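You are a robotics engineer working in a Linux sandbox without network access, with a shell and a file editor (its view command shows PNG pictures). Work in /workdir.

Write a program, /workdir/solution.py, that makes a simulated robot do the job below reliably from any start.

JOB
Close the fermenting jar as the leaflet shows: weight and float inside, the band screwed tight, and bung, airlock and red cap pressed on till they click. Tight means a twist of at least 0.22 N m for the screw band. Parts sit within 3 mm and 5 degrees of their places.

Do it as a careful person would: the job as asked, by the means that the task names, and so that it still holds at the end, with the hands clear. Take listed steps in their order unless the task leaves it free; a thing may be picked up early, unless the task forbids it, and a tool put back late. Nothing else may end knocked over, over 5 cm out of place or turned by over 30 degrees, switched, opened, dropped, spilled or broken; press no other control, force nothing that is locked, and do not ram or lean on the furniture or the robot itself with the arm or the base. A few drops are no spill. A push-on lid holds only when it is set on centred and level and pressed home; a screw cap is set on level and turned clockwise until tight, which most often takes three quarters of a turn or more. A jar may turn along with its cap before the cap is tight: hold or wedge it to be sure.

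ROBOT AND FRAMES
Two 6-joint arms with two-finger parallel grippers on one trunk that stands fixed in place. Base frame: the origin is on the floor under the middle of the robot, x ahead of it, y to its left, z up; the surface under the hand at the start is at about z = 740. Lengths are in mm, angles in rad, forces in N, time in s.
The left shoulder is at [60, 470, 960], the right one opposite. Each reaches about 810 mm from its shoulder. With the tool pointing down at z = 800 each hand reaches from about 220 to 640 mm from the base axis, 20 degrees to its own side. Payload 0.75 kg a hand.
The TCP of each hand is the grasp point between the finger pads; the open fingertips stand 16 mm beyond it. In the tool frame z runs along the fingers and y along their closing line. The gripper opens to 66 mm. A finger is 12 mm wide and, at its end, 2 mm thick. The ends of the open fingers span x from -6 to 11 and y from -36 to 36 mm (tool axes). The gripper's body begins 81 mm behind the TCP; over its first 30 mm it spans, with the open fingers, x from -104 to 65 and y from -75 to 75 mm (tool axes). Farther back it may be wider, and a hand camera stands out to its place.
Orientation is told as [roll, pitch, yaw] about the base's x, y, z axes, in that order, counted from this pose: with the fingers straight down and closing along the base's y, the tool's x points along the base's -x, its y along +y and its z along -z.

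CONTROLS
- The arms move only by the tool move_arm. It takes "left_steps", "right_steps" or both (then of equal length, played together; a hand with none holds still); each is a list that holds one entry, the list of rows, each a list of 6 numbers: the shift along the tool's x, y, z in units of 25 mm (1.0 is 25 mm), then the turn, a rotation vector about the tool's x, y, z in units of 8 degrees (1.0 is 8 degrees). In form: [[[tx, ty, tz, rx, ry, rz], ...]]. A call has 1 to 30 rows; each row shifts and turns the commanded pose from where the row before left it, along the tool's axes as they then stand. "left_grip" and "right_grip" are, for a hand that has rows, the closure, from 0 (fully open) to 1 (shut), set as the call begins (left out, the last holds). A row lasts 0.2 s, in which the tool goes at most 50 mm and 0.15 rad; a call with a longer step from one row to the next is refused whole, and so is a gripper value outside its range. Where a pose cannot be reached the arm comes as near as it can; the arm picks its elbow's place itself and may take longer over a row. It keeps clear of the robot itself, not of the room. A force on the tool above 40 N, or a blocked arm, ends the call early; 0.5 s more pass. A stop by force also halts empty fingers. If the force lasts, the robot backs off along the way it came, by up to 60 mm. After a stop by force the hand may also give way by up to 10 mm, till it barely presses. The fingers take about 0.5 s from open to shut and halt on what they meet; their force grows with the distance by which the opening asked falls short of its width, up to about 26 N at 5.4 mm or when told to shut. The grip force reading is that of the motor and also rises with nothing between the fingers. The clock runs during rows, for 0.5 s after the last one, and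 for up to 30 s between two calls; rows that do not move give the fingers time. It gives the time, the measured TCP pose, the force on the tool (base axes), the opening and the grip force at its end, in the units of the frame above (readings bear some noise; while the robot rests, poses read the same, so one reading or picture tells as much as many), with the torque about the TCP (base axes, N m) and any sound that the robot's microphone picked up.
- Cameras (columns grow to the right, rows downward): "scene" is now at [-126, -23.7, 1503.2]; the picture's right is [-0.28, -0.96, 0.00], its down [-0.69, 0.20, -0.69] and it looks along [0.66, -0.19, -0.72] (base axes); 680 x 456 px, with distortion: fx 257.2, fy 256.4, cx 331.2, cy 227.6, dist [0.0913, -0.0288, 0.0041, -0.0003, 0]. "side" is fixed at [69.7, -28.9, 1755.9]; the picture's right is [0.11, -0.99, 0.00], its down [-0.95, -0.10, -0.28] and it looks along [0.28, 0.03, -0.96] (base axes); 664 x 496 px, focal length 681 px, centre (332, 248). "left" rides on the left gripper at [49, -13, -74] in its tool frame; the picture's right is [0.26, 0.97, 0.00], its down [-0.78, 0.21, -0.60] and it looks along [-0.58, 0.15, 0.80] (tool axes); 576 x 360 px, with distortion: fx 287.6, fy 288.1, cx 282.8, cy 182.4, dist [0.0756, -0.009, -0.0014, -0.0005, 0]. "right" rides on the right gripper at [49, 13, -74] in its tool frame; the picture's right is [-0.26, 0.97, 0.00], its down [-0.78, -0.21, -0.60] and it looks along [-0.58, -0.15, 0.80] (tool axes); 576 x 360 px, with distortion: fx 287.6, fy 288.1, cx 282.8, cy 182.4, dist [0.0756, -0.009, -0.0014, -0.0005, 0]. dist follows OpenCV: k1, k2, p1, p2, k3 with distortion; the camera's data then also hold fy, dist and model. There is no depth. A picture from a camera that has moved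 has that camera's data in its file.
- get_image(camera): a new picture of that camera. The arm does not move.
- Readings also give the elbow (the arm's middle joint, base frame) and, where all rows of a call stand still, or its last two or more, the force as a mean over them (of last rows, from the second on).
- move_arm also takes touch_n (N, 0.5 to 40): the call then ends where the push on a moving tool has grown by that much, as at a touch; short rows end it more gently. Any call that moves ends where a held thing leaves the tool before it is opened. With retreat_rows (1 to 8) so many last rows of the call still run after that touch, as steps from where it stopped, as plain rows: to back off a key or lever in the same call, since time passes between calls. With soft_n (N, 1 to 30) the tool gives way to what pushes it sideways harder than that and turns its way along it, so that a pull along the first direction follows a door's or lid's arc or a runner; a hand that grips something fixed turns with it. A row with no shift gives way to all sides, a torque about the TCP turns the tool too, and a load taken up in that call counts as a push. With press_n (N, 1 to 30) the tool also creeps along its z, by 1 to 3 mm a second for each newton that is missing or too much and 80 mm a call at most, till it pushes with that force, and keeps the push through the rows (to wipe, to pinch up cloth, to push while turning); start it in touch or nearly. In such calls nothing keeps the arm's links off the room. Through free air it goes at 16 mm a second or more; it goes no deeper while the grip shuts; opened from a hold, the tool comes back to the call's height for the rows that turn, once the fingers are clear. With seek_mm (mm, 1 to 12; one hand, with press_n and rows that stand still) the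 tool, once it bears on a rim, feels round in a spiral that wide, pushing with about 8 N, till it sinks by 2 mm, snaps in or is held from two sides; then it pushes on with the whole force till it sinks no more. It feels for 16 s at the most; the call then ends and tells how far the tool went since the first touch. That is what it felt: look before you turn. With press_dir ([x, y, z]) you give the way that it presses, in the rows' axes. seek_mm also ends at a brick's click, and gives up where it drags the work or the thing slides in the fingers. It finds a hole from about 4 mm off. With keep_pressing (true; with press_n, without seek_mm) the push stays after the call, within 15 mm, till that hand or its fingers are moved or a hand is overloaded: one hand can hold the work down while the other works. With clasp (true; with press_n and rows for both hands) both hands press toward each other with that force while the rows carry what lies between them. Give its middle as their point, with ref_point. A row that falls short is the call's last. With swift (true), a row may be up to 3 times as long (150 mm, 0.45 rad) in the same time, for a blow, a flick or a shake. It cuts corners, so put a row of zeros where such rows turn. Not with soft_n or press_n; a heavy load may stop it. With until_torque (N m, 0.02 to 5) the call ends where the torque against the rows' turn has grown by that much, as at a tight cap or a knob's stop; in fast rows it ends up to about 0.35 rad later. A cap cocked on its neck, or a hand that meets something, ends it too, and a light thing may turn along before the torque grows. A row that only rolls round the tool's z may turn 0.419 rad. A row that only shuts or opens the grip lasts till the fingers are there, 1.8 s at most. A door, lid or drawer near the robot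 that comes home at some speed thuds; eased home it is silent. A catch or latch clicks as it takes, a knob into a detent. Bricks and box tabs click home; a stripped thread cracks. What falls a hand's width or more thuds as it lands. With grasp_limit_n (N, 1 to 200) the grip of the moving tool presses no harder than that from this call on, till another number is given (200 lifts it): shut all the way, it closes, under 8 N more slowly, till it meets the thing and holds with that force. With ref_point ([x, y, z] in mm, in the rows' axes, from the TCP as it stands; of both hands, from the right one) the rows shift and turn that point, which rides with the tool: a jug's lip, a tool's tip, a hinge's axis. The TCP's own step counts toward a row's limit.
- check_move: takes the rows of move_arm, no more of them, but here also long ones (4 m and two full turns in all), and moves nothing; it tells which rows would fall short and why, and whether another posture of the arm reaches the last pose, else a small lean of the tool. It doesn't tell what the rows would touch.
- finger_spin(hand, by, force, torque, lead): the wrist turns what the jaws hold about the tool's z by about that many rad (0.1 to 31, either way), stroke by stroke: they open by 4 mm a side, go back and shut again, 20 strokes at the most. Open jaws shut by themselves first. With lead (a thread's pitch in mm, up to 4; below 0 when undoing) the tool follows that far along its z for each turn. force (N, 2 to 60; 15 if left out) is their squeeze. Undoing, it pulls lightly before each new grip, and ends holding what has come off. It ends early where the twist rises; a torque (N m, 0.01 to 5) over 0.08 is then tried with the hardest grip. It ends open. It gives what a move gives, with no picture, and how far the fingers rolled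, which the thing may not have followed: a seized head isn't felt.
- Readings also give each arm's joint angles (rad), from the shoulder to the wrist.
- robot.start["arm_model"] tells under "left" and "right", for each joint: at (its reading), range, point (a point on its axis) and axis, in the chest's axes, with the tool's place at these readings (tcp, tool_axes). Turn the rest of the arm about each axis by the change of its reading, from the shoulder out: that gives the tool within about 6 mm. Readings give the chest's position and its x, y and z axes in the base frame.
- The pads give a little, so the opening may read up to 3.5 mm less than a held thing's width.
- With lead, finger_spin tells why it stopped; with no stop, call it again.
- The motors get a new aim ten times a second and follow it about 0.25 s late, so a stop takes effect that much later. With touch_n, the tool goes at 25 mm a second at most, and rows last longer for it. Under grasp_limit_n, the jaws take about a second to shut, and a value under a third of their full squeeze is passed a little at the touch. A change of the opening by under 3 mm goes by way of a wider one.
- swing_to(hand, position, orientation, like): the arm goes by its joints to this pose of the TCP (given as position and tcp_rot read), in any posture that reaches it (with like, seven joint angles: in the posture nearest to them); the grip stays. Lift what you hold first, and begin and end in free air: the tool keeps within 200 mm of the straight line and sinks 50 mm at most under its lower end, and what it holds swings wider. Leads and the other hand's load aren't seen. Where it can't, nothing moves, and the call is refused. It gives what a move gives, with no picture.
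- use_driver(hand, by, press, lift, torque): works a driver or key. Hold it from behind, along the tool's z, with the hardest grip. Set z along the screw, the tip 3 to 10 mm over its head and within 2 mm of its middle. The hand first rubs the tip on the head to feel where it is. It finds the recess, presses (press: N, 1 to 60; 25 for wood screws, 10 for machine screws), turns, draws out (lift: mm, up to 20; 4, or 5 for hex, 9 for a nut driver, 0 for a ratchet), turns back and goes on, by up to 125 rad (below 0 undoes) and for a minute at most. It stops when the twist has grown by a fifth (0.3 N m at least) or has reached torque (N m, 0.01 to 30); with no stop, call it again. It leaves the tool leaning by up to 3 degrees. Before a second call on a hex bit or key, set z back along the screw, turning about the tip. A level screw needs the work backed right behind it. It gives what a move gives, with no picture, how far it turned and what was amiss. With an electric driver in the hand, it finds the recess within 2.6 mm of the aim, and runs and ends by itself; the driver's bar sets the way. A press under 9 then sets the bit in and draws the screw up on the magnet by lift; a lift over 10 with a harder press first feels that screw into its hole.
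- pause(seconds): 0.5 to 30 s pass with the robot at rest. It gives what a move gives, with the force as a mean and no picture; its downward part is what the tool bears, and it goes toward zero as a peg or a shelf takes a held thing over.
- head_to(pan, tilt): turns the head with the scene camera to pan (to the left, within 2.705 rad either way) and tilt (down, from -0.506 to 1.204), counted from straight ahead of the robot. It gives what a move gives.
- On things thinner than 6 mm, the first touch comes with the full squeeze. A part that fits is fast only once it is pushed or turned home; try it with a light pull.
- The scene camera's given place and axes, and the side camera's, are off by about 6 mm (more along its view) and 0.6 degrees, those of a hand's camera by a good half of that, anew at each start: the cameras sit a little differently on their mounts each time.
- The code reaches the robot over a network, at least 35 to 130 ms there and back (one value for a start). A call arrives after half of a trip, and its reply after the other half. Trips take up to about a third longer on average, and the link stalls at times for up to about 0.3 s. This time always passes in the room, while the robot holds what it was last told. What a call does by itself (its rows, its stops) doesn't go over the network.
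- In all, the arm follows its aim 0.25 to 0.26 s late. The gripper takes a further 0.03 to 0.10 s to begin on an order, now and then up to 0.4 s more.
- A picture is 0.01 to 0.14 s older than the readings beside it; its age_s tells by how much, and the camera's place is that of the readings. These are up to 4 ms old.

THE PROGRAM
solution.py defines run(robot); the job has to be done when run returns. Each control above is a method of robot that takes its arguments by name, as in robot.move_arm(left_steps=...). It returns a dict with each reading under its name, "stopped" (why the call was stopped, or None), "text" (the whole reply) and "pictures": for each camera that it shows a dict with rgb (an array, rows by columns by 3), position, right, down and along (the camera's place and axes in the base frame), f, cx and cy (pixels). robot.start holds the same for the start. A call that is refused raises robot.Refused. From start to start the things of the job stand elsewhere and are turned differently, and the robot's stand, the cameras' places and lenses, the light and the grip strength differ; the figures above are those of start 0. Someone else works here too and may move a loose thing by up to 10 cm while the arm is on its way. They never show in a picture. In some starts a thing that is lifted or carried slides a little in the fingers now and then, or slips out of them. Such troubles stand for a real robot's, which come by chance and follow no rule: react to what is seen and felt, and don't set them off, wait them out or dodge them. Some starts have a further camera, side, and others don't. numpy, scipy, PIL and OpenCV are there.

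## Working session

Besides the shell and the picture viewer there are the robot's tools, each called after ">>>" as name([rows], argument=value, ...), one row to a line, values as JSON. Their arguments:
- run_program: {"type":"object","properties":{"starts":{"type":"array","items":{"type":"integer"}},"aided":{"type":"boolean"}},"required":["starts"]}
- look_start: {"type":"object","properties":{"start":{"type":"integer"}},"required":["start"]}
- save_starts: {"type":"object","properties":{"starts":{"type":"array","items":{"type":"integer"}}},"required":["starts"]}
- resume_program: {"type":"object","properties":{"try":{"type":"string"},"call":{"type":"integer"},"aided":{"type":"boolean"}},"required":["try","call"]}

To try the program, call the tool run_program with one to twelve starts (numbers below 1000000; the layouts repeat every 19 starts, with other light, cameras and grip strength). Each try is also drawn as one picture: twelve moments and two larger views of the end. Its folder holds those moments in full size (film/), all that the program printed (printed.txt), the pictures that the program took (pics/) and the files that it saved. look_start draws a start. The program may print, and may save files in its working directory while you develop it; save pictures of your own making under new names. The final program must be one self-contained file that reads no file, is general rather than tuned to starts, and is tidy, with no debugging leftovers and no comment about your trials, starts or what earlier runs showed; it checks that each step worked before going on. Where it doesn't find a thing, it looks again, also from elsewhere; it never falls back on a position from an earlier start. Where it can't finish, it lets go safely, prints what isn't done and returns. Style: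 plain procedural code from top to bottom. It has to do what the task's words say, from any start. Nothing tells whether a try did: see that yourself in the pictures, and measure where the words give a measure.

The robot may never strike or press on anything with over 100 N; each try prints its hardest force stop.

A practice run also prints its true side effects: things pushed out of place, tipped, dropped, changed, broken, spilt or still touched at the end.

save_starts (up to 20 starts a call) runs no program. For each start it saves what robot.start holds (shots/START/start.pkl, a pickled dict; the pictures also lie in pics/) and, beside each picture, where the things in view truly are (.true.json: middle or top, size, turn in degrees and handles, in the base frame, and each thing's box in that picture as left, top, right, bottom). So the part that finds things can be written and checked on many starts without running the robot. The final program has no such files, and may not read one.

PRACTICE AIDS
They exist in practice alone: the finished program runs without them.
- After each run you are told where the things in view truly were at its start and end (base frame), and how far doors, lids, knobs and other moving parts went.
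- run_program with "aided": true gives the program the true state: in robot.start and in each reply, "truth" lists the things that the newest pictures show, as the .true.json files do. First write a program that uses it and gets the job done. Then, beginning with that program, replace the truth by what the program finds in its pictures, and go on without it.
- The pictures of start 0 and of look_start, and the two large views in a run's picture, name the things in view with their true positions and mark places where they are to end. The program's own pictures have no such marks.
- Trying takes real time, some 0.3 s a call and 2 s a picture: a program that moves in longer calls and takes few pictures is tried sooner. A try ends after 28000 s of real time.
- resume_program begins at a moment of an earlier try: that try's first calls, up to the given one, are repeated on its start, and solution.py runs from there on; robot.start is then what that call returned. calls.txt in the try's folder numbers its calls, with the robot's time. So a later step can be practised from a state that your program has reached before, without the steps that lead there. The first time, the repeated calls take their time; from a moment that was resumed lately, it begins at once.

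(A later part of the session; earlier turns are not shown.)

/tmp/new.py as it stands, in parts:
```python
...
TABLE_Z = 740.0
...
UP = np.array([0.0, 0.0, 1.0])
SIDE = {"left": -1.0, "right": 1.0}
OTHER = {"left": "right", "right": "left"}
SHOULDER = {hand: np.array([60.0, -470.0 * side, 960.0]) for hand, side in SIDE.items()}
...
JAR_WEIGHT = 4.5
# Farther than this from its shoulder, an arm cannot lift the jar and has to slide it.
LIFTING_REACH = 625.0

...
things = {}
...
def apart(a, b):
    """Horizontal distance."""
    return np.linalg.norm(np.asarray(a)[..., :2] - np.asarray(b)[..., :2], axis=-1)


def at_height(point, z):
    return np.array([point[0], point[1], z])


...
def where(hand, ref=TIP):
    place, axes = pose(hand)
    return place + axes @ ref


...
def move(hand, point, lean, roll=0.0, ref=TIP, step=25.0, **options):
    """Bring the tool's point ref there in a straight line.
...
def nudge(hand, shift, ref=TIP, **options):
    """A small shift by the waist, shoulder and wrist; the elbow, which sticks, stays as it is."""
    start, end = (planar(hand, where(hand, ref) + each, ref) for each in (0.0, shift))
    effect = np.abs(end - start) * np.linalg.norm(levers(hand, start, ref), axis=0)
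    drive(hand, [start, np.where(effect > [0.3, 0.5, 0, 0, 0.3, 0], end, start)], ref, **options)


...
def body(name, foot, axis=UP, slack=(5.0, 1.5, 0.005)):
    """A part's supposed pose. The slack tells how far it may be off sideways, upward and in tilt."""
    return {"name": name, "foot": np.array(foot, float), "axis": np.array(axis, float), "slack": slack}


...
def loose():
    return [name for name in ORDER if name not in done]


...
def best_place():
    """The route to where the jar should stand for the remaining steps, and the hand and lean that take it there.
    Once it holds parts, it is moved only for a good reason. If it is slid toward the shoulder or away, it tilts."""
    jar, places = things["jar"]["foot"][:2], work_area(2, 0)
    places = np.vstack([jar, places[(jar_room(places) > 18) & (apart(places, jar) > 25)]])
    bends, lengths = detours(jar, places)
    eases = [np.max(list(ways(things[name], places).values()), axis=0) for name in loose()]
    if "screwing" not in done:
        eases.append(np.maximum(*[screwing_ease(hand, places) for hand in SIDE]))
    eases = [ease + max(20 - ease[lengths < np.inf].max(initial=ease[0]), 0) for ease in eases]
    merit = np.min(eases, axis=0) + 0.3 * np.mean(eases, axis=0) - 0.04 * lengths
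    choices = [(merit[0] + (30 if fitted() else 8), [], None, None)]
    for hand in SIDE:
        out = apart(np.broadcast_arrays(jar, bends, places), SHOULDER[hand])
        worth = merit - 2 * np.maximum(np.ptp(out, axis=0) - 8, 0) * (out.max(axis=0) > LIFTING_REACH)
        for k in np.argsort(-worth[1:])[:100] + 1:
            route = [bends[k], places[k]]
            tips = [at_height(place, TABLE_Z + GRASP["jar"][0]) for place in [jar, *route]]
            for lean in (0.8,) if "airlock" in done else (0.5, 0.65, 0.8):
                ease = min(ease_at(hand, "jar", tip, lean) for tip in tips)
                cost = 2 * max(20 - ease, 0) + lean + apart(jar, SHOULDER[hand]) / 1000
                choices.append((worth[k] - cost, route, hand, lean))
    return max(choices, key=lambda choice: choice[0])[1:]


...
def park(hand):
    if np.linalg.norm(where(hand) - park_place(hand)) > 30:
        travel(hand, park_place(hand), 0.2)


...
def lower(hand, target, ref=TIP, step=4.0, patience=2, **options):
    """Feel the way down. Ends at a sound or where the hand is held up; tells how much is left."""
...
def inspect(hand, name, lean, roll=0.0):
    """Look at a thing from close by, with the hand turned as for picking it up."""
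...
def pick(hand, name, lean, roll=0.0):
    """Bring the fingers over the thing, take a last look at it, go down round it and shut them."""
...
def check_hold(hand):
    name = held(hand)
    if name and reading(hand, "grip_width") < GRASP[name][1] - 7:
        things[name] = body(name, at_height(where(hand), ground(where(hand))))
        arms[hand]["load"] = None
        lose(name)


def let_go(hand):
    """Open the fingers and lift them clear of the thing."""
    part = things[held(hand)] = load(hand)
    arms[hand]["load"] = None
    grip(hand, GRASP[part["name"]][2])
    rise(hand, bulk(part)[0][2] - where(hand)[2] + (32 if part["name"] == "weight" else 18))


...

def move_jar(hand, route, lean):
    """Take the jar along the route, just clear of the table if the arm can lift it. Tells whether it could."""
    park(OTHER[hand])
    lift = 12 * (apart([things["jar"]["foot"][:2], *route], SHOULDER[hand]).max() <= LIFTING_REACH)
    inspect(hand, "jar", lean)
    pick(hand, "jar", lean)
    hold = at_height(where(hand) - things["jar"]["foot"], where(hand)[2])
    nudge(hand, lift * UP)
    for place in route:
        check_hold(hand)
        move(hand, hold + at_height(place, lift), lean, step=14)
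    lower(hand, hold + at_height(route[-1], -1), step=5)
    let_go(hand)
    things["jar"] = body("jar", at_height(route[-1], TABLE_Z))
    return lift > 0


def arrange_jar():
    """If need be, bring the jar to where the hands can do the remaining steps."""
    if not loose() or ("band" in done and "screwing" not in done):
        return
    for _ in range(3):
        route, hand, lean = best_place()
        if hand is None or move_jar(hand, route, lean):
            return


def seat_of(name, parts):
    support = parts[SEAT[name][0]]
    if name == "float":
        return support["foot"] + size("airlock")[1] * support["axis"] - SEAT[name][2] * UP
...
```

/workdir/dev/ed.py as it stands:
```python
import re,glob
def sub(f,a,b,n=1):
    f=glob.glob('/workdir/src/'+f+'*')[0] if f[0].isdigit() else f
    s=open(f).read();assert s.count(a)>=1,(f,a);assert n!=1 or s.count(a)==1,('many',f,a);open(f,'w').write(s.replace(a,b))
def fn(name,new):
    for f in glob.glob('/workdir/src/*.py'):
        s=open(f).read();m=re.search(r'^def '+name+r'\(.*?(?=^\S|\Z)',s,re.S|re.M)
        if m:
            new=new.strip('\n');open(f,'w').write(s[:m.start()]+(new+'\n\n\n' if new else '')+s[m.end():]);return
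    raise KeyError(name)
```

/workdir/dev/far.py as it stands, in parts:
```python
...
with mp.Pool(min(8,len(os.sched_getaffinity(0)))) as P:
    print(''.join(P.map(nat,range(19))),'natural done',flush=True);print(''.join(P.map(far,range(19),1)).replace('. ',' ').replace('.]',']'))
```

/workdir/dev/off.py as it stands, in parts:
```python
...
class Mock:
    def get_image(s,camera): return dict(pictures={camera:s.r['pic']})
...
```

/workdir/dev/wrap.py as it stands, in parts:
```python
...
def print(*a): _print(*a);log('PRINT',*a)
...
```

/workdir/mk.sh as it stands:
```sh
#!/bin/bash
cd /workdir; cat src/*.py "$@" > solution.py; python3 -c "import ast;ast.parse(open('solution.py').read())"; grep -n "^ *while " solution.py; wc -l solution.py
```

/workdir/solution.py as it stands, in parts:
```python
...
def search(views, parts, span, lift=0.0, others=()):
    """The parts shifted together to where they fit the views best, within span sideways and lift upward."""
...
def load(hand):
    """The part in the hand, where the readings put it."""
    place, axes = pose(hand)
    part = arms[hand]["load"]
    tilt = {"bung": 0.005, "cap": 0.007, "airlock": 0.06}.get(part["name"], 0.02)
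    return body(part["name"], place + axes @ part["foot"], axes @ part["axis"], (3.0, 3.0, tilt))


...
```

```bash
cd /workdir && python3 - <<'E'
exec(open('dev/ed.py').read())
sub('10','# Farther than this from its shoulder, an arm cannot lift the jar and has to slide it.\n','# Farther than this from its shoulder, an arm grows too weak to lift the jar and has to slide it.\n')
sub('60','''        out = apart(np.broadcast_arrays(jar, bends, places), SHOULDER[hand])
        worth = merit - 2 * np.maximum(np.ptp(out, axis=0) - 8, 0) * (out.max(axis=0) > LIFTING_REACH)
''','''        far_out = np.maximum(apart(np.broadcast_arrays(jar, bends, places), SHOULDER[hand]), LIFTING_REACH)
        worth = merit - 2 * np.maximum(np.ptp(far_out, axis=0) - 8, 0)
''')
fn('move_jar','''
def move_jar(hand, route, lean):
    """Take the jar along the route, just clear of the table where the arm can lift it."""
    park(OTHER[hand])
    inspect(hand, "jar", lean)
    pick(hand, "jar", lean)
    hold = at_height(where(hand) - things["jar"]["foot"], where(hand)[2])
    lifts = np.clip(12 - (apart([where(hand)[:2], *route], SHOULDER[hand]) - LIFTING_REACH) / 3, 0, 12)
    nudge(hand, lifts[0] * UP)
    for place, lift in zip(route, lifts[1:]):
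        check_hold(hand)
        move(hand, hold + at_height(place, lift), lean, step=14)
    lower(hand, hold + at_height(route[-1], -1), step=5)
    let_go(hand)
    things["jar"] = body("jar", at_height(route[-1], TABLE_Z))
''')
fn('arrange_jar','''
def arrange_jar():
    """If need be, bring the jar to where the hands can do the remaining steps; from far out, in stages."""
    if not loose() or ("band" in done and "screwing" not in done):
        return
    for _ in range(3):
        start, (route, hand, lean) = things["jar"]["foot"], best_place()
        if hand is None:
            return
        move_jar(hand, route, lean)
        if apart(start, SHOULDER[hand]) < LIFTING_REACH:
            return
''')
E
./mk.sh; cp solution.py /tmp/new.py
sed -i "s/print(''.join(P.map(nat,range(19))),'natural done',flush=True)/print(''.join(P.map(nat,(2,16))),'natural done',flush=True)/; s/P.map(far,range(19),1)/P.map(far,(1,2,16,18),1)/" dev/far.py
OMP_NUM_THREADS=1 timeout 100 python3 dev/far.py
cat > dev/res.py <<'E'
_run2=run
def fit_part(name): raise SystemExit('probe only')
def run(robot):
    class R:
        Refused=robot.Refused
        start=dict(robot.start,pictures={h:robot.get_image(camera=h)['pictures'][h] for h in SIDE})
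        def __getattr__(s,k): return getattr(robot,k)
    _run2(R());raise SystemExit('probe only')
E
./mk.sh dev/wrap.py && timeout 100 python3 dev/dry.py 2 16 && SETUP="things['jar']=body('jar',[543,-7,740])" timeout 60 python3 dev/dry.py 2 && grep -E "best_place|PRINT" /tmp/dry/log.txt; ./mk.sh dev/wrap.py dev/res.py
```

```text
1708 solution.py
 natural done
1 [612 157] | l 0.5 d [635 476 399] to [316 164] stay screw 35
1 [588 104] | l 0.5 d [642 491 399] to [316 164] stay screw 35
1 [584 119] | l 0.5 d [631 482 399] to [316 164] stay screw 35
   share 10/159
2 [561  56] | l 0.5 d [650 593 539] to [428  76] stay screw 24
2 [549  17] | r 0.65 d [690 685 685] to [452  92] stay screw 19
2 [525  21] | r 0.65 d [676 671 670] to [436  84] stay screw 24
   share 47/162
16 [546  70] | l 0.5 d [629 577 528] to [420  84] stay screw 35
16 [560 -28] | r 0.65 d [668 663 670] to [436  84] stay screw 24
16 [580  60] | l 0.65 d [662 593 528] to [420  84] stay screw 35
   share 62/142
18 [607 153] | l 0.5 d [632 578 540] to [412  60] stay screw 23
18 [613 116] | l 0.5 d [656 592 540] to [412  60] stay screw 23
18 [625 133] | l 0.5 d [658 591 540] to [412  60] stay screw 23
   share 23/199

1797 solution.py
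2 ['cap'] 230 389
16 ['cap'] 232 393
2 ['cap'] 229 395
      best_place -> (([481.5  38.5] [420.  84.]) right 0.65) [0]
      best_place -> (() None None) [0]
1805 solution.py
```

>>> resume_program(try="059_start800", call=52, aided=true)

```text
start 800: the program crashed; ended at 189 s after 52 calls; force stops 0; side effects: none; picture: runs/064_start800/film.png
truly, at the start (base frame, mm): fermenting jar middle [481.0, 71.0, 807.0], turned -60.0 degrees; pickling weight middle [331.0, -68.0, 771.0], turned -84.0 degrees; airlock lid middle [411.0, -60.0, 767.0], turned -84.0 degrees; airlock float middle [332.0, -128.0, 779.0], turned -84.0 degrees; screw band middle [414.0, -145.0, 767.0], turned -84.0 degrees; rubber bung middle [380.0, -377.0, 752.0], turned -175.0 degrees; airlock middle [365.0, 135.0, 778.0], turned -109.0 degrees; airlock cap middle [349.0, -240.0, 764.0], turned -84.0 degrees; airlock parts board middle [379.0, -148.0, 749.0], turned -84.0 degrees
truly, at the end (base frame, mm): fermenting jar middle [420.0, 87.0, 807.0], turned -43.0 degrees; pickling weight middle [331.0, -68.0, 771.0], turned -84.0 degrees; airlock lid middle [411.0, -60.0, 767.0], turned -84.0 degrees; airlock float middle [332.0, -128.0, 779.0], turned -84.0 degrees; screw band middle [414.0, -145.0, 767.0], turned -84.0 degrees; rubber bung middle [380.0, -377.0, 752.0], turned -175.0 degrees; airlock middle [365.0, 135.0, 778.0], turned -109.0 degrees; airlock cap middle [349.0, -240.0, 764.0], turned -84.0 degrees; airlock parts board middle [379.0, -148.0, 749.0], turned -84.0 degrees; fermenting jar leaflet middle [703.0, 247.0, 873.0], turned -103.0 degrees; shipping label middle [545.0, 720.0, 815.0], turned -90.0 degrees
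probe only
```

```bash
cd /workdir; cut -c1-200 runs/064*/log.txt | grep -v -E '^\s+(File|try|_run|if |def|do_step|action|fit_part|~|\^)' | head -50
```

```text
99 #0 do_step calibration
148 #30 survey ({} {} {} {})
148 #30 do_step jar's place
148 #30 arrange_jar
      best_place -> (([477.3  36.8] [420.  84.]) right 0.50) [0]
148 #30 inspect right jar 0.50
   saw [532.7  -8.6 739.1] ax [-0.0, 0.0, 1.0] m 0.81 c 0.00 mid [532.6  -8.5 806.6] TRUE [530.0, -9.0, 807.0] t0
162 #32 pick right jar 0.50
      settle right -> True [5]
      lower right -> 0.60 [4] [-10.5  -9.6  -2.3]
      grip right 0 200 -> 55.60 [1]
      lower right -> 1.52 [2] [ 0.3 -0.1 -5.1]
186 #48 let_go right
      grip right 66 -> 65.90 [1]
      best_place -> (() None None) [0]
189 #50 do_step weight
Traceback (most recent call last):
SystemExit: probe only

END 189 real 213
```

```bash
cd /workdir && ./mk.sh && cp -r src src_065 && cp solution.py solution_065.py && grep -c -i -E "truth|open\(|pickle|debug|probe" solution.py; awk 'length>120' solution.py | wc -l; diff solution_059.py solution.py | head -120
```

```text
1708 solution.py
0
0
56a57,58
> # Farther than this from its shoulder, an arm grows too weak to lift the jar and has to slide it.
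> LIFTING_REACH = 625.0
1026c1028
<     for spot in np.c_[places, ground(places)] if name != "jar" else ():
---
>     for spot in np.c_[places, ground(places)]:
1038c1040
<     Once it holds parts, it is moved only for a good reason."""
---
>     Once it holds parts, it is moved only for a good reason. If it is slid toward the shoulder or away, it tilts."""
1048,1051c1050,1055
<     for k in np.argsort(-merit[1:])[:100] + 1:
<         route = [bends[k], places[k]]
<         tips = [at_height(place, TABLE_Z + GRASP["jar"][0]) for place in [jar, *route]]
<         for hand in SIDE:
---
>     for hand in SIDE:
>         far_out = np.maximum(apart(np.broadcast_arrays(jar, bends, places), SHOULDER[hand]), LIFTING_REACH)
>         worth = merit - 2 * np.maximum(np.ptp(far_out, axis=0) - 8, 0)
>         for k in np.argsort(-worth[1:])[:100] + 1:
>             route = [bends[k], places[k]]
>             tips = [at_height(place, TABLE_Z + GRASP["jar"][0]) for place in [jar, *route]]
1055c1059
<                 choices.append((merit[k] - cost, route, hand, lean))
---
>                 choices.append((worth[k] - cost, route, hand, lean))
1303,1307c1307
<     """Put what the hand holds on a free spot."""
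<     check_hold(hand)
<     foot, lean, roll = free_spot(hand)
<     make_way(hand, foot)
<     travel(hand, foot + 30 * UP, lean, roll, arms[hand]["load"]["foot"])
---
>     """Put what the hand holds on a free spot. The jar goes down where it is."""
1308a1309,1314
>     foot = at_height(load(hand)["foot"], TABLE_Z)
>     if held(hand) != "jar":
>         foot, lean, roll = free_spot(hand)
>         make_way(hand, foot)
>         travel(hand, foot + 30 * UP, lean, roll, arms[hand]["load"]["foot"])
>         check_hold(hand)
1331,1337c1337,1338
< def arrange_jar():
<     """If need be, carry the jar, just clear of the table, to where the hands can do the remaining steps."""
<     if not loose() or ("band" in done and "screwing" not in done):
<         return
<     route, hand, lean = best_place()
<     if hand is None:
<         return
---
> def move_jar(hand, route, lean):
>     """Take the jar along the route, just clear of the table where the arm can lift it."""
1342,1343c1343,1345
<     nudge(hand, 12 * UP)
<     for place in route:
---
>     lifts = np.clip(12 - (apart([where(hand)[:2], *route], SHOULDER[hand]) - LIFTING_REACH) / 3, 0, 12)
>     nudge(hand, lifts[0] * UP)
>     for place, lift in zip(route, lifts[1:]):
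1345c1347
<         move(hand, hold + at_height(place, 12), lean, step=14)
---
>         move(hand, hold + at_height(place, lift), lean, step=14)
1350a1353,1365
> def arrange_jar():
>     """If need be, bring the jar to where the hands can do the remaining steps; from far out, in stages."""
>     if not loose() or ("band" in done and "screwing" not in done):
>         return
>     for _ in range(3):
>         start, (route, hand, lean) = things["jar"]["foot"], best_place()
>         if hand is None:
>             return
>         move_jar(hand, route, lean)
>         if apart(start, SHOULDER[hand]) < LIFTING_REACH:
>             return
> 
> 
1628c1643,1646
<     """Bring the hand clear of the things; it keeps what it holds."""
---
>     """Bring the hand clear of the things. It keeps a part that it holds, but not the jar."""
>     if held(hand) == "jar":
>         set_down(hand)
>         lost.append("jar")
```

>>> run_program(starts=[812,813,814,815,816,817,818,819,820,821,822,823])

```text
start 812: the program ran to its end; ended at 850 s after 585 calls; force stops 0; side effects: none; picture: runs/065_start812/film.png
truly, at the start (base frame, mm): fermenting jar middle [377.0, 96.0, 807.0], turned 91.0 degrees; pickling weight middle [335.0, -113.0, 771.0], turned -90.0 degrees; airlock lid middle [415.0, -114.0, 767.0], turned -90.0 degrees; airlock float middle [330.0, -173.0, 779.0], turned -90.0 degrees; screw band middle [410.0, -199.0, 767.0], turned -90.0 degrees; rubber bung middle [551.0, -110.0, 752.0], turned 107.0 degrees; airlock middle [455.0, 47.0, 778.0], turned -80.0 degrees; airlock cap middle [334.0, -286.0, 764.0], turned -90.0 degrees; airlock parts board middle [375.0, -199.0, 749.0], turned -90.0 degrees
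truly, at the end (base frame, mm): fermenting jar middle [330.0, 101.0, 807.0], turned 78.0 degrees; pickling weight middle [331.0, 103.0, 852.0], turned -87.0 degrees; airlock lid middle [330.0, 101.0, 878.0], turned -93.0 degrees; airlock float middle [329.0, 100.0, 937.0], turned -73.0 degrees; screw band middle [330.0, 101.0, 871.0], turned -169.0 degrees; rubber bung middle [330.0, 101.0, 887.0], turned -140.0 degrees; airlock middle [330.0, 101.0, 925.0], turned -67.0 degrees; airlock cap middle [330.0, 101.0, 962.0], turned -59.0 degrees; airlock parts board middle [375.0, -199.0, 749.0], turned -90.0 degrees; shipping label middle [545.0, 720.0, 815.0], turned -90.0 degrees
Trouble: the weight does not sit in its place
Trouble: the bung is not where it should be

start 813: the program ran to its end; ended at 799 s after 522 calls; force stops 0; side effects: none; picture: runs/065_start813/film.png
truly, at the start (base frame, mm): fermenting jar middle [415.0, 114.0, 807.0], turned 130.0 degrees; pickling weight middle [288.0, -57.0, 771.0], turned -88.0 degrees; airlock lid middle [367.0, -54.0, 767.0], turned -88.0 degrees; airlock float middle [285.0, -117.0, 779.0], turned -88.0 degrees; screw band middle [366.0, -139.0, 767.0], turned -88.0 degrees; rubber bung middle [316.0, 175.0, 752.0], turned 69.0 degrees; airlock middle [523.0, -109.0, 778.0], turned -57.0 degrees; airlock cap middle [295.0, -230.0, 764.0], turned -88.0 degrees; airlock parts board middle [331.0, -140.0, 749.0], turned -88.0 degrees; fermenting jar leaflet middle [669.0, 217.0, 873.0], turned -96.0 degrees
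truly, at the end (base frame, mm): fermenting jar middle [396.0, 87.0, 807.0], turned 114.0 degrees; pickling weight middle [396.0, 87.0, 852.0], turned -83.0 degrees; airlock lid middle [396.0, 86.0, 878.0], turned -95.0 degrees; airlock float middle [396.0, 88.0, 937.0], turned -67.0 degrees; screw band middle [396.0, 87.0, 871.0], turned 169.0 degrees; rubber bung middle [396.0, 86.0, 887.0], turned 60.0 degrees; airlock middle [396.0, 86.0, 925.0], turned -36.0 degrees; airlock cap middle [397.0, 87.0, 962.0], turned -74.0 degrees; shipping label middle [495.0, 720.0, 815.0], turned -90.0 degrees; airlock parts board middle [331.0, -140.0, 749.0], turned -88.0 degrees; label feeder middle [521.0, 720.0, 777.0], turned -90.0 degrees
Trouble: the weight is not where it should be
Trouble: the band is not where it should be

start 814: the program ran to its end; ended at 617 s after 448 calls; force stops 0; side effects: none; picture: runs/065_start814/film.png
truly, at the start (base frame, mm): fermenting jar middle [495.0, 36.0, 807.0], turned -127.0 degrees; pickling weight middle [290.0, -18.0, 771.0], turned -90.0 degrees; airlock lid middle [370.0, -18.0, 767.0], turned -90.0 degrees; airlock float middle [284.0, -78.0, 779.0], turned -90.0 degrees; screw band middle [364.0, -103.0, 767.0], turned -90.0 degrees; rubber bung middle [479.0, -71.0, 752.0], turned 22.0 degrees; airlock middle [360.0, -388.0, 778.0], turned -85.0 degrees; airlock cap middle [289.0, -191.0, 764.0], turned -90.0 degrees; airlock parts board middle [329.0, -103.0, 749.0], turned -90.0 degrees; fermenting jar leaflet middle [700.0, 206.0, 873.0], turned -77.0 degrees
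truly, at the end (base frame, mm): fermenting jar middle [274.0, 79.0, 807.0], turned -149.0 degrees; pickling weight middle [273.0, 77.0, 852.0], turned -91.0 degrees; airlock lid middle [274.0, 79.0, 878.0], turned -84.0 degrees; airlock float middle [274.0, 78.0, 937.0], turned -81.0 degrees; screw band middle [274.0, 79.0, 871.0], turned 166.0 degrees; rubber bung middle [274.0, 79.0, 887.0], turned 48.0 degrees; airlock middle [274.0, 79.0, 925.0], turned -30.0 degrees; airlock cap middle [274.0, 79.0, 962.0], turned -71.0 degrees; shipping label middle [495.0, 720.0, 815.0], turned -90.0 degrees; airlock parts board middle [329.0, -103.0, 749.0], turned -90.0 degrees; label feeder middle [521.0, 720.0, 777.0], turned -90.0 degrees

start 815: the program ran to its end; ended at 817 s after 535 calls; force stops 0; side effects: none; picture: runs/065_start815/film.png
truly, at the start (base frame, mm): fermenting jar middle [408.0, 171.0, 807.0], turned -107.0 degrees; pickling weight middle [360.0, -33.0, 771.0], turned -101.0 degrees; airlock lid middle [438.0, -48.0, 767.0], turned -101.0 degrees; airlock float middle [344.0, -91.0, 779.0], turned -101.0 degrees; screw band middle [418.0, -130.0, 767.0], turned -101.0 degrees; rubber bung middle [439.0, 58.0, 752.0], turned -165.0 degrees; airlock middle [385.0, 45.0, 778.0], turned -65.0 degrees; airlock cap middle [328.0, -203.0, 764.0], turned -101.0 degrees; airlock parts board middle [383.0, -124.0, 749.0], turned -101.0 degrees; fermenting jar leaflet middle [657.0, 163.0, 873.0], turned -92.0 degrees
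truly, at the end (base frame, mm): fermenting jar middle [357.0, 147.0, 807.0], turned -126.0 degrees; pickling weight middle [357.0, 146.0, 852.0], turned -96.0 degrees; airlock lid middle [357.0, 147.0, 878.0], turned -107.0 degrees; airlock float middle [357.0, 145.0, 937.0], turned -86.0 degrees; screw band middle [357.0, 147.0, 871.0], turned 164.0 degrees; rubber bung middle [357.0, 147.0, 887.0], turned -69.0 degrees; airlock middle [357.0, 147.0, 925.0], turned -58.0 degrees; airlock cap middle [356.0, 147.0, 962.0], turned -80.0 degrees; airlock parts board middle [383.0, -124.0, 749.0], turned -101.0 degrees; shipping label middle [495.0, 770.0, 815.0], turned -90.0 degrees
Trouble: the weight is not where it should be
Trouble: the weight does not sit in its place

start 816: the program ran to its end; ended at 679 s after 485 calls; force stops 0; side effects: none; picture: runs/065_start816/film.png
truly, at the start (base frame, mm): fermenting jar middle [534.0, 167.0, 807.0], turned -126.0 degrees; pickling weight middle [386.0, -43.0, 771.0], turned -110.0 degrees; airlock lid middle [461.0, -70.0, 767.0], turned -110.0 degrees; airlock float middle [361.0, -98.0, 779.0], turned -110.0 degrees; screw band middle [428.0, -148.0, 767.0], turned -110.0 degrees; rubber bung middle [390.0, 125.0, 752.0], turned 153.0 degrees; airlock middle [570.0, -42.0, 778.0], turned 43.0 degrees; airlock cap middle [327.0, -206.0, 764.0], turned -110.0 degrees; airlock parts board middle [395.0, -137.0, 749.0], turned -110.0 degrees
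truly, at the end (base frame, mm): fermenting jar middle [420.0, 61.0, 807.0], turned -154.0 degrees; pickling weight middle [420.0, 61.0, 852.0], turned -113.0 degrees; airlock lid middle [419.0, 61.0, 878.0], turned -110.0 degrees; airlock float middle [420.0, 61.0, 937.0], turned -86.0 degrees; screw band middle [420.0, 61.0, 871.0], turned 159.0 degrees; rubber bung middle [419.0, 61.0, 887.0], turned 156.0 degrees; airlock middle [419.0, 61.0, 925.0], turned 58.0 degrees; airlock cap middle [419.0, 61.0, 962.0], turned -107.0 degrees; airlock parts board middle [395.0, -137.0, 749.0], turned -110.0 degrees; shipping label middle [545.0, 720.0, 815.0], turned -90.0 degrees
Trouble: the float is not where it should be

start 817: the program ran to its end; ended at 621 s after 430 calls; force stops 0; side effects: none; picture: runs/065_start817/film.png
truly, at the start (base frame, mm): fermenting jar middle [335.0, 107.0, 807.0], turned -3.0 degrees; pickling weight middle [290.0, -25.0, 771.0], turned -90.0 degrees; airlock lid middle [370.0, -25.0, 767.0], turned -90.0 degrees; airlock float middle [285.0, -85.0, 779.0], turned -90.0 degrees; screw band middle [365.0, -110.0, 767.0], turned -90.0 degrees; rubber bung middle [288.0, -264.0, 752.0], turned 42.0 degrees; airlock middle [438.0, 141.0, 778.0], turned -114.0 degrees; airlock cap middle [290.0, -198.0, 764.0], turned -90.0 degrees; airlock parts board middle [330.0, -110.0, 749.0], turned -90.0 degrees
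truly, at the end (base frame, mm): fermenting jar middle [319.0, 81.0, 807.0], turned -16.0 degrees; pickling weight middle [317.0, 82.0, 852.0], turned -99.0 degrees; airlock lid middle [319.0, 81.0, 878.0], turned -93.0 degrees; airlock float middle [318.0, 80.0, 937.0], turned -81.0 degrees; screw band middle [319.0, 81.0, 871.0], turned 153.0 degrees; rubber bung middle [319.0, 81.0, 887.0], turned 64.0 degrees; airlock middle [319.0, 81.0, 925.0], turned -130.0 degrees; airlock cap middle [318.0, 81.0, 962.0], turned -74.0 degrees; shipping label middle [445.0, 770.0, 815.0], turned -90.0 degrees; airlock parts board middle [330.0, -110.0, 749.0], turned -90.0 degrees

start 818: the program ran to its end; ended at 677 s after 461 calls; force stops 0; side effects: none; picture: runs/065_start818/film.png
truly, at the start (base frame, mm): fermenting jar middle [531.0, 177.0, 807.0], turned -137.0 degrees; pickling weight middle [313.0, -14.0, 771.0], turned -84.0 degrees; airlock lid middle [392.0, -6.0, 767.0], turned -84.0 degrees; airlock float middle [314.0, -74.0, 779.0], turned -84.0 degrees; screw band middle [396.0, -91.0, 767.0], turned -84.0 degrees; rubber bung middle [448.0, 118.0, 752.0], turned -72.0 degrees; airlock middle [546.0, 43.0, 778.0], turned -83.0 degrees; airlock cap middle [330.0, -186.0, 764.0], turned -84.0 degrees; airlock parts board middle [361.0, -95.0, 749.0], turned -84.0 degrees
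truly, at the end (base frame, mm): fermenting jar middle [327.0, 164.0, 807.0], turned -172.0 degrees; pickling weight middle [327.0, 162.0, 852.0], turned -85.0 degrees; airlock lid middle [327.0, 164.0, 878.0], turned -92.0 degrees; airlock float middle [327.0, 164.0, 937.0], turned -69.0 degrees; screw band middle [327.0, 164.0, 871.0], turned 171.0 degrees; rubber bung middle [327.0, 164.0, 887.0], turned -60.0 degrees; airlock middle [327.0, 164.0, 925.0], turned -92.0 degrees; airlock cap middle [327.0, 164.0, 962.0], turned -65.0 degrees
Trouble: the weight does not sit in its place

start 819: the program ran to its end; ended at 707 s after 489 calls; force stops 0; side effects: none; picture: runs/065_start819/film.png
truly, at the start (base frame, mm): fermenting jar middle [481.0, 71.0, 807.0], turned -60.0 degrees; pickling weight middle [331.0, -68.0, 771.0], turned -84.0 degrees; airlock lid middle [411.0, -60.0, 767.0], turned -84.0 degrees; airlock float middle [332.0, -128.0, 779.0], turned -84.0 degrees; screw band middle [414.0, -145.0, 767.0], turned -84.0 degrees; rubber bung middle [380.0, -377.0, 752.0], turned -175.0 degrees; airlock middle [365.0, 135.0, 778.0], turned -109.0 degrees; airlock cap middle [349.0, -240.0, 764.0], turned -84.0 degrees; airlock parts board middle [379.0, -148.0, 749.0], turned -84.0 degrees
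truly, at the end (base frame, mm): fermenting jar middle [430.0, 77.0, 807.0], turned -72.0 degrees; pickling weight middle [430.0, 76.0, 852.0], turned -77.0 degrees; airlock lid middle [430.0, 78.0, 878.0], turned -87.0 degrees; airlock float middle [429.0, 75.0, 937.0], turned -64.0 degrees; screw band middle [430.0, 77.0, 871.0], turned -173.0 degrees; rubber bung middle [430.0, 78.0, 887.0], turned -137.0 degrees; airlock middle [430.0, 78.0, 925.0], turned -107.0 degrees; airlock cap middle [429.0, 77.0, 962.0], turned -67.0 degrees; airlock parts board middle [379.0, -148.0, 749.0], turned -84.0 degrees; shipping label middle [545.0, 720.0, 815.0], turned -90.0 degrees
Trouble: the weight does not sit in its place

start 820: the program ran to its end; ended at 675 s after 461 calls; force stops 0; side effects: none; picture: runs/065_start820/film.png
truly, at the start (base frame, mm): fermenting jar middle [375.0, 161.0, 807.0], turned -109.0 degrees; pickling weight middle [335.0, -96.0, 771.0], turned -85.0 degrees; airlock lid middle [415.0, -89.0, 767.0], turned -85.0 degrees; airlock float middle [335.0, -156.0, 779.0], turned -85.0 degrees; screw band middle [416.0, -175.0, 767.0], turned -85.0 degrees; rubber bung middle [542.0, 115.0, 752.0], turned -8.0 degrees; airlock middle [574.0, -27.0, 778.0], turned -31.0 degrees; airlock cap middle [349.0, -268.0, 764.0], turned -85.0 degrees; airlock parts board middle [381.0, -177.0, 749.0], turned -85.0 degrees
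truly, at the end (base frame, mm): fermenting jar middle [358.0, 94.0, 807.0], turned -135.0 degrees; pickling weight middle [356.0, 94.0, 852.0], turned -92.0 degrees; airlock lid middle [357.0, 94.0, 878.0], turned -88.0 degrees; airlock float middle [359.0, 93.0, 937.0], turned -72.0 degrees; screw band middle [358.0, 94.0, 871.0], turned 169.0 degrees; rubber bung middle [357.0, 94.0, 887.0], turned -25.0 degrees; airlock middle [357.0, 94.0, 925.0], turned -8.0 degrees; airlock cap middle [357.0, 94.0, 962.0], turned -58.0 degrees; airlock parts board middle [381.0, -177.0, 749.0], turned -85.0 degrees; shipping label middle [545.0, 720.0, 815.0], turned -90.0 degrees

start 821: the program ran to its end; ended at 644 s after 463 calls; force stops 0; side effects: none; picture: runs/065_start821/film.png
truly, at the start (base frame, mm): fermenting jar middle [337.0, 65.0, 807.0], turned 28.0 degrees; pickling weight middle [311.0, -223.0, 771.0], turned -82.0 degrees; airlock lid middle [390.0, -212.0, 767.0], turned -82.0 degrees; airlock float middle [314.0, -284.0, 779.0], turned -82.0 degrees; screw band middle [397.0, -297.0, 767.0], turned -82.0 degrees; rubber bung middle [482.0, -122.0, 752.0], turned -21.0 degrees; airlock middle [403.0, -34.0, 778.0], turned -53.0 degrees; airlock cap middle [335.0, -395.0, 764.0], turned -82.0 degrees; airlock parts board middle [362.0, -302.0, 749.0], turned -82.0 degrees; fermenting jar leaflet middle [704.0, 11.0, 873.0], turned -91.0 degrees
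truly, at the end (base frame, mm): fermenting jar middle [312.0, 44.0, 807.0], turned 14.0 degrees; pickling weight middle [312.0, 44.0, 852.0], turned -72.0 degrees; airlock lid middle [312.0, 44.0, 878.0], turned -65.0 degrees; airlock float middle [312.0, 44.0, 937.0], turned -54.0 degrees; screw band middle [312.0, 44.0, 871.0], turned -152.0 degrees; rubber bung middle [312.0, 44.0, 887.0], turned 2.0 degrees; airlock middle [312.0, 44.0, 925.0], turned -41.0 degrees; airlock cap middle [313.0, 43.0, 962.0], turned -34.0 degrees; airlock parts board middle [362.0, -302.0, 749.0], turned -82.0 degrees; shipping label middle [495.0, 620.0, 815.0], turned -90.0 degrees; label feeder middle [521.0, 620.0, 777.0], turned -90.0 degrees

start 822: the program ran to its end; ended at 691 s after 481 calls; force stops 0; side effects: none; picture: runs/065_start822/film.png
truly, at the start (base frame, mm): fermenting jar middle [434.0, 244.0, 807.0], turned 171.0 degrees; pickling weight middle [345.0, -95.0, 771.0], turned -89.0 degrees; airlock lid middle [425.0, -93.0, 767.0], turned -89.0 degrees; airlock float middle [341.0, -155.0, 779.0], turned -89.0 degrees; screw band middle [422.0, -178.0, 767.0], turned -89.0 degrees; rubber bung middle [291.0, -12.0, 752.0], turned -144.0 degrees; airlock middle [436.0, 142.0, 778.0], turned 38.0 degrees; airlock cap middle [349.0, -268.0, 764.0], turned -89.0 degrees; airlock parts board middle [387.0, -179.0, 749.0], turned -89.0 degrees; fermenting jar leaflet middle [667.0, 113.0, 873.0], turned -107.0 degrees
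truly, at the end (base frame, mm): fermenting jar middle [334.0, 73.0, 807.0], turned 137.0 degrees; pickling weight middle [333.0, 72.0, 852.0], turned -90.0 degrees; airlock lid middle [334.0, 73.0, 878.0], turned -81.0 degrees; airlock float middle [333.0, 72.0, 937.0], turned -74.0 degrees; screw band middle [334.0, 73.0, 871.0], turned -170.0 degrees; rubber bung middle [334.0, 73.0, 887.0], turned -141.0 degrees; airlock middle [334.0, 73.0, 925.0], turned 24.0 degrees; airlock cap middle [334.0, 73.0, 962.0], turned -65.0 degrees; airlock parts board middle [387.0, -179.0, 749.0], turned -89.0 degrees; shipping label middle [495.0, 720.0, 815.0], turned -90.0 degrees
Trouble: the weight is not where it should be

start 823: the program ran to its end; ended at 638 s after 445 calls; force stops 0; side effects: none; picture: runs/065_start823/film.png
truly, at the start (base frame, mm): fermenting jar middle [432.0, 89.0, 807.0], turned 116.0 degrees; pickling weight middle [334.0, -116.0, 771.0], turned -101.0 degrees; airlock lid middle [413.0, -131.0, 767.0], turned -101.0 degrees; airlock float middle [318.0, -174.0, 779.0], turned -101.0 degrees; screw band middle [391.0, -214.0, 767.0], turned -101.0 degrees; rubber bung middle [359.0, -397.0, 752.0], turned -70.0 degrees; airlock middle [473.0, -23.0, 778.0], turned -92.0 degrees; airlock cap middle [301.0, -285.0, 764.0], turned -101.0 degrees; airlock parts board middle [357.0, -207.0, 749.0], turned -101.0 degrees; fermenting jar leaflet middle [630.0, 89.0, 873.0], turned -82.0 degrees
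truly, at the end (base frame, mm): fermenting jar middle [353.0, 36.0, 807.0], turned 78.0 degrees; pickling weight middle [354.0, 36.0, 852.0], turned -120.0 degrees; airlock lid middle [354.0, 36.0, 878.0], turned -112.0 degrees; airlock float middle [354.0, 36.0, 937.0], turned -91.0 degrees; screw band middle [353.0, 36.0, 871.0], turned 158.0 degrees; rubber bung middle [354.0, 36.0, 887.0], turned -24.0 degrees; airlock middle [354.0, 36.0, 925.0], turned -77.0 degrees; airlock cap middle [354.0, 36.0, 962.0], turned -78.0 degrees; shipping label middle [495.0, 670.0, 815.0], turned -90.0 degrees; airlock parts board middle [357.0, -207.0, 749.0], turned -101.0 degrees; label feeder middle [521.0, 670.0, 777.0], turned -90.0 degrees
```

```bash
cd /workdir && python3 - <<'E'
import cv2,glob,os,numpy as np
def sheet(s,a,b,cols=8,sc=.42):
    fs=[f for f in sorted(glob.glob(f'runs/065_start{s}/pics/*.png')) if not os.path.basename(f).startswith('000') and 'scene' not in f][a:b]
    ims=[]
    for f in fs:
        i=cv2.resize(cv2.imread(f)[::-1,::-1],None,fx=sc,fy=sc,interpolation=cv2.INTER_AREA);cv2.putText(i,f'{s} '+os.path.basename(f)[:5],(2,12),0,.42,(0,255,0),1);ims.append(i)
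    ims+=[0*ims[0]]*(-len(ims)%cols)
    return np.vstack([np.hstack(ims[k:k+cols]) for k in range(0,len(ims),cols)])
cv2.imwrite('v/a.png',np.vstack([sheet(813,12,28),sheet(815,12,36),sheet(822,12,28)]))
for s in (812,813,816,823): print(s,len(glob.glob(f'runs/065_start{s}/pics/*.png')),' '.join(os.path.basename(f)[:5].replace('_','') for f in sorted(glob.glob(f'runs/065_start{s}/pics/*.png'))[17:]))
ims=[cv2.imread(f'runs/065_start{s}/film/'+sorted(os.listdir(f'runs/065_start{s}/film'))[-1]) for s in range(812,824)]
ims=[cv2.resize(i[70:290,170:470],None,fx=1.6,fy=1.6,interpolation=cv2.INTER_CUBIC) for i in ims]
cv2.imwrite('v/b.png',np.vstack([np.hstack(ims[k:k+4]) for k in (0,4,8)]))
E
```

```text
812 103 040l 072l 075l 093l 094r 098l 099r 131l 132r 138l 139r 143l 145l 156l 157r 162l 163r 178l 179r 183r 186r 196r 197l 203r 204l 216r 217l 221r 224r 234r 235l 239r 240l 256r 257l 262l 263r 303l 304r 339l 340r 343r 349l 354r 357r 360r 391r 394r 415r 418r 431r 432l 440r 441l 451r 452l 456l 457r 479r 484r 502r 503l 508r 509l 525r 526l 530l 531r 546r 550r 561r 562l 565r 566l 589r 590l 594r 597r 606r 607l 611r 612l 623r 624l 627l 628r
813 94 040l 080l 083l 099l 103r 108l 112l 126l 127r 131l 132r 159l 160r 163r 167r 177r 178l 183r 184l 192r 193l 198l 201l 218l 221r 224r 228r 238r 239l 243r 244l 257r 258l 262l 263r 311l 312r 346l 347r 351l 355l 364l 365r 370l 371r 392l 393r 395l 396r 417r 420r 432r 433l 439r 440l 458r 459l 464l 465r 485l 488l 498l 499r 503l 504r 520l 521r 525r 529r 539r 540l 544r 545l 555r 556l 559l 560r
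816 89 040l 067r 070r 090r 091l 099r 100l 128r 129l 133r 136r 144r 145l 155r 156l 168r 169l 173r 176r 185r 186l 190r 191l 213r 214l 219l 220r 259l 260r 293l 294r 297l 300l 315l 316r 326l 327r 336l 337r 339l 340r 355r 359r 370r 371l 381r 382l 395r 396l 401l 402r 424r 430l 434r 438l 443l 452l 453r 457l 458r 480l 481r 486r 489r 499r 500l 506r 507l 521r 522l 525l 526r
823 86 040l 068r 072r 085r 086l 092r 093l 109r 110l 114r 119r 130r 131l 137r 138l 150r 151l 155r 158r 169r 170l 175r 176l 199r 200l 205l 206r 246l 247r 282l 283r 286r 289r 298r 299l 305r 306l 316r 317l 320l 321r 339r 342r 353r 354l 360r 361l 372r 373l 378l 379r 401r 404r 413r 414l 420r 421l 433r 434l 437r 440r 449r 450l 457r 458l 472r 473l 476l 477r
```

View /workdir/v/a.png

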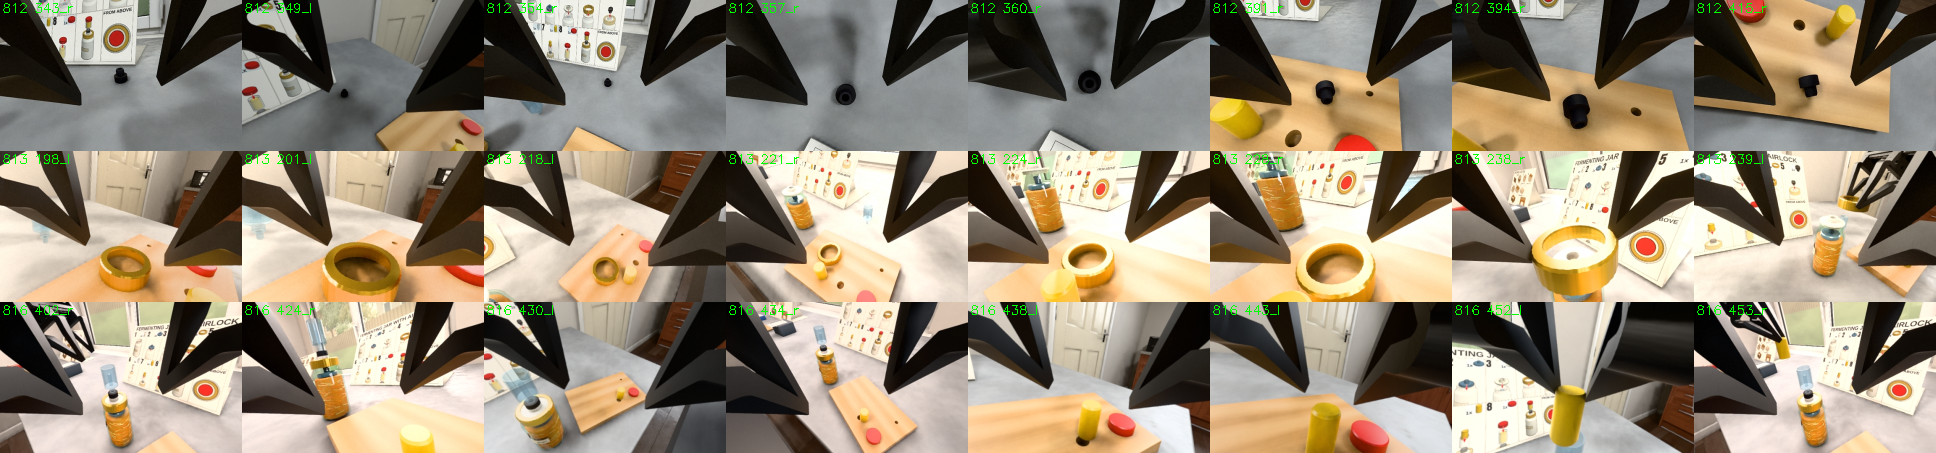

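View /workdir/v/b.png

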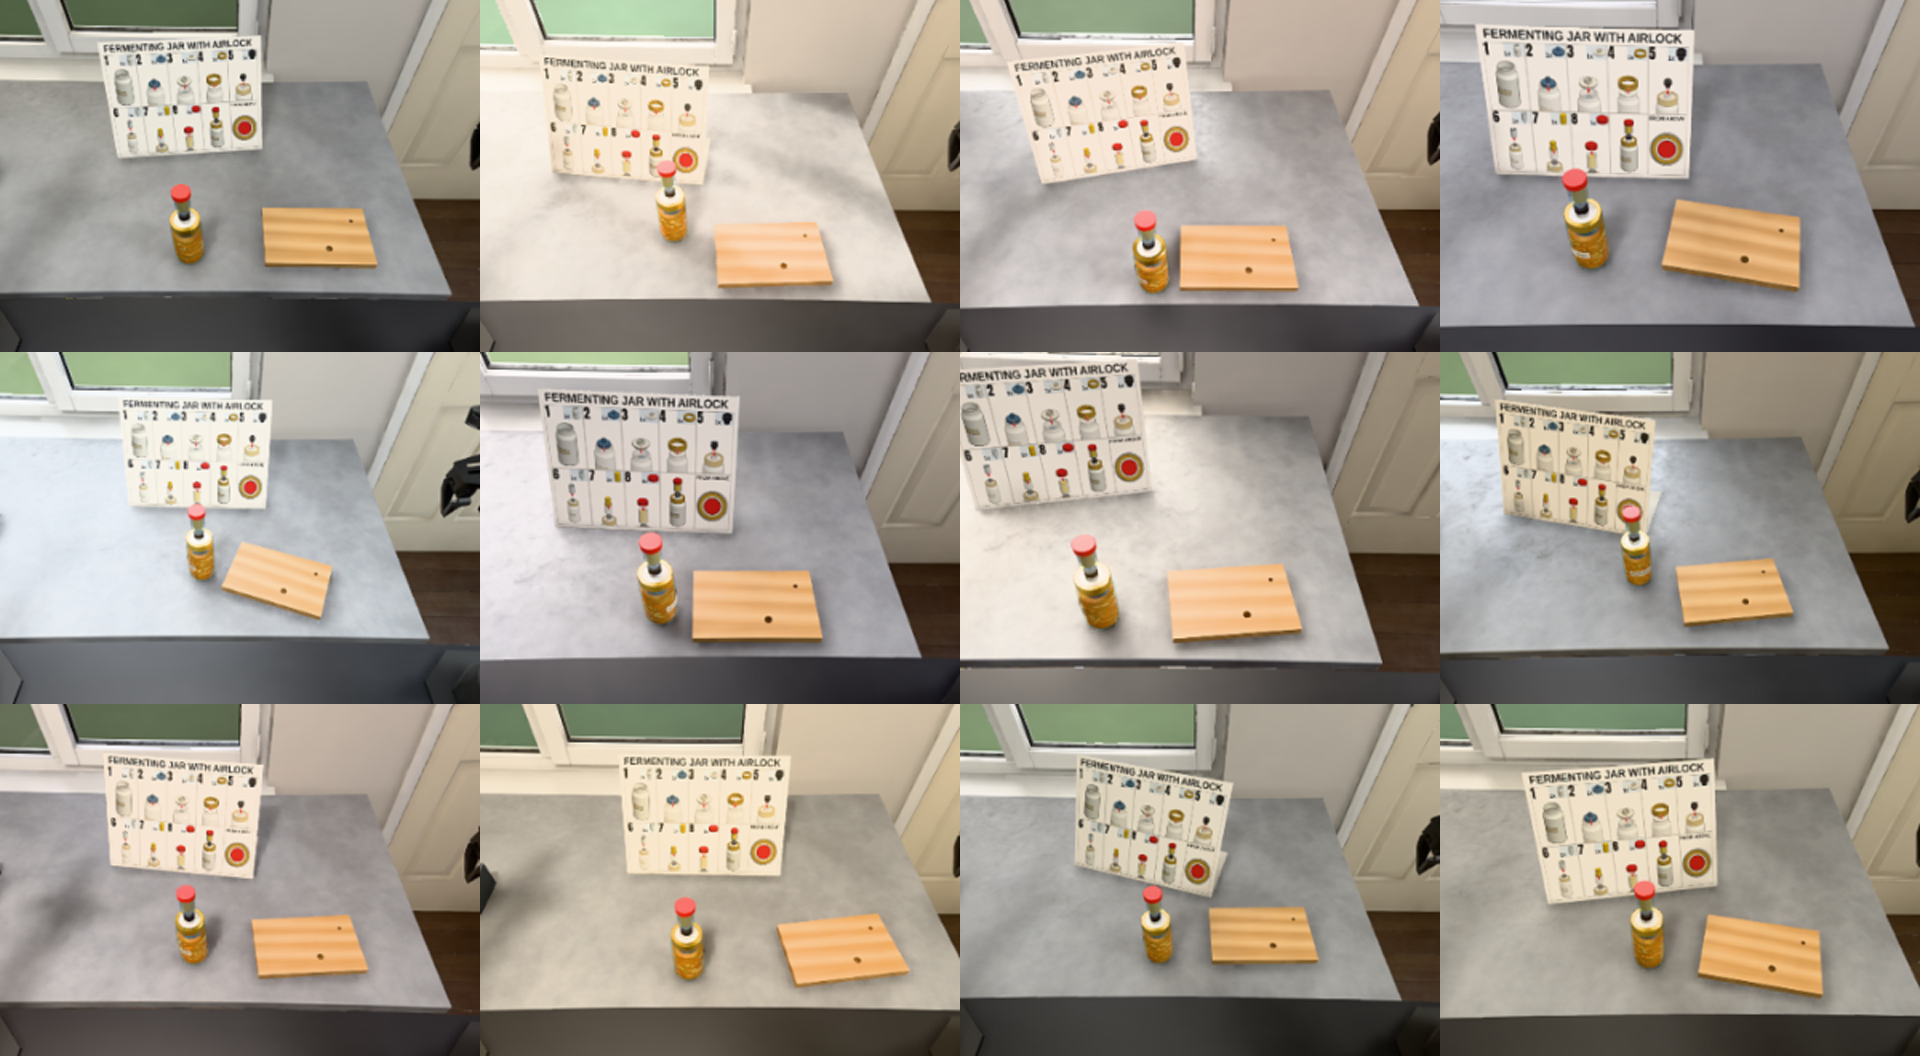

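```bash
cd /workdir && cmp solution.py solution_065.py && python3 - <<'E'
import cv2,glob,os,re,numpy as np
def sheet(s,ns,sc=.42):
    ims=[]
    for n in ns:
        f=glob.glob(f'runs/065_start{s}/pics/{n:03d}_*.png')[0]
        i=cv2.resize(cv2.imread(f)[::-1,::-1],None,fx=sc,fy=sc,interpolation=cv2.INTER_AREA);cv2.putText(i,f'{s} '+os.path.basename(f)[:5],(2,12),0,.42,(0,255,0),1);ims.append(i)
    return np.hstack(ims)
cv2.imwrite('v/a.png',np.vstack([sheet(812,(343,349,354,357,360,391,394,415)),sheet(813,(198,201,218,221,224,228,238,239)),sheet(816,(402,424,430,434,438,443,452,453))]))
for s,k in ((813,15),(813,24),(815,15),(822,15),(823,15)):
    L=[l.split() for l in open(f'runs/065_start{s}/calls.txt')];g=[i for i,l in enumerate(L) if l[-1]=='get_image']
    print(s,k,' '.join('%.1f'%(float(L[i][1])-float(L[i-1][1])) for i in range(g[k]+1,g[k+1])))
import pickle
rows=[]
for d in sorted(glob.glob('runs/05[0-7]*/')):
    if not os.path.exists(d+'log.txt'): continue
    t=open(d+'log.txt').read()
    if 'do_step lid' not in t or 'TRUE' not in t: continue
    l=[x for x in t[:t.index('do_step lid')].split('\n') if 'obs#' in x][-1]
    m=re.search(r'weight-jar \[(.*?)\].*TRUE \[(.*?)\]',l)
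    if not m: continue
    a,b=[np.array(x.split(),float)[:2] for x in m.groups()];T=pickle.load(open(d+'rec.pkl','rb'))[0][-1]['truth']
    rows.append(np.r_[a,b,np.subtract(T['weight']['centre'],T['jar']['centre'])[:2]])
R=np.array(rows);print(len(R),'seen-true mean/sd',(R[:,:2]-R[:,2:4]).mean(0),(R[:,:2]-R[:,2:4]).std(0),'seen-final',(R[:,:2]-R[:,4:]).mean(0),(R[:,:2]-R[:,4:]).std(0),'slope',(R[:,:2]*R[:,4:]).sum()/(R[:,:2]**2).sum())
print(np.round(np.sort(np.hypot(*R[:,4:].T))[-8:],1))
E
```

```text
813 15 1.3 1.3 1.5 1.5 1.3 1.3 1.9 1.4 2.0 2.1 4.7 4.0
813 24 
815 15 1.3 1.2 1.2 1.2 1.3 1.2 1.4 1.2 1.3 1.8 1.8 1.4 2.1 4.6 3.8
822 15 1.3 1.3 1.2 1.2 1.4 1.4 1.2 1.8 1.4 2.0 2.0 3.8 4.2
823 15 1.3 1.1 1.2 1.5 1.5 1.7 1.4 2.2 2.2 3.4
60 seen-true mean/sd [ 0.07833333 -0.01333333] [0.47120118 0.48182523] seen-final [-0.02166667  0.03666667] [0.53947248 0.57820604] slope 0.8628267406893363
[1.4 1.4 1.4 1.4 1.4 2.  2.2 2.2]
```

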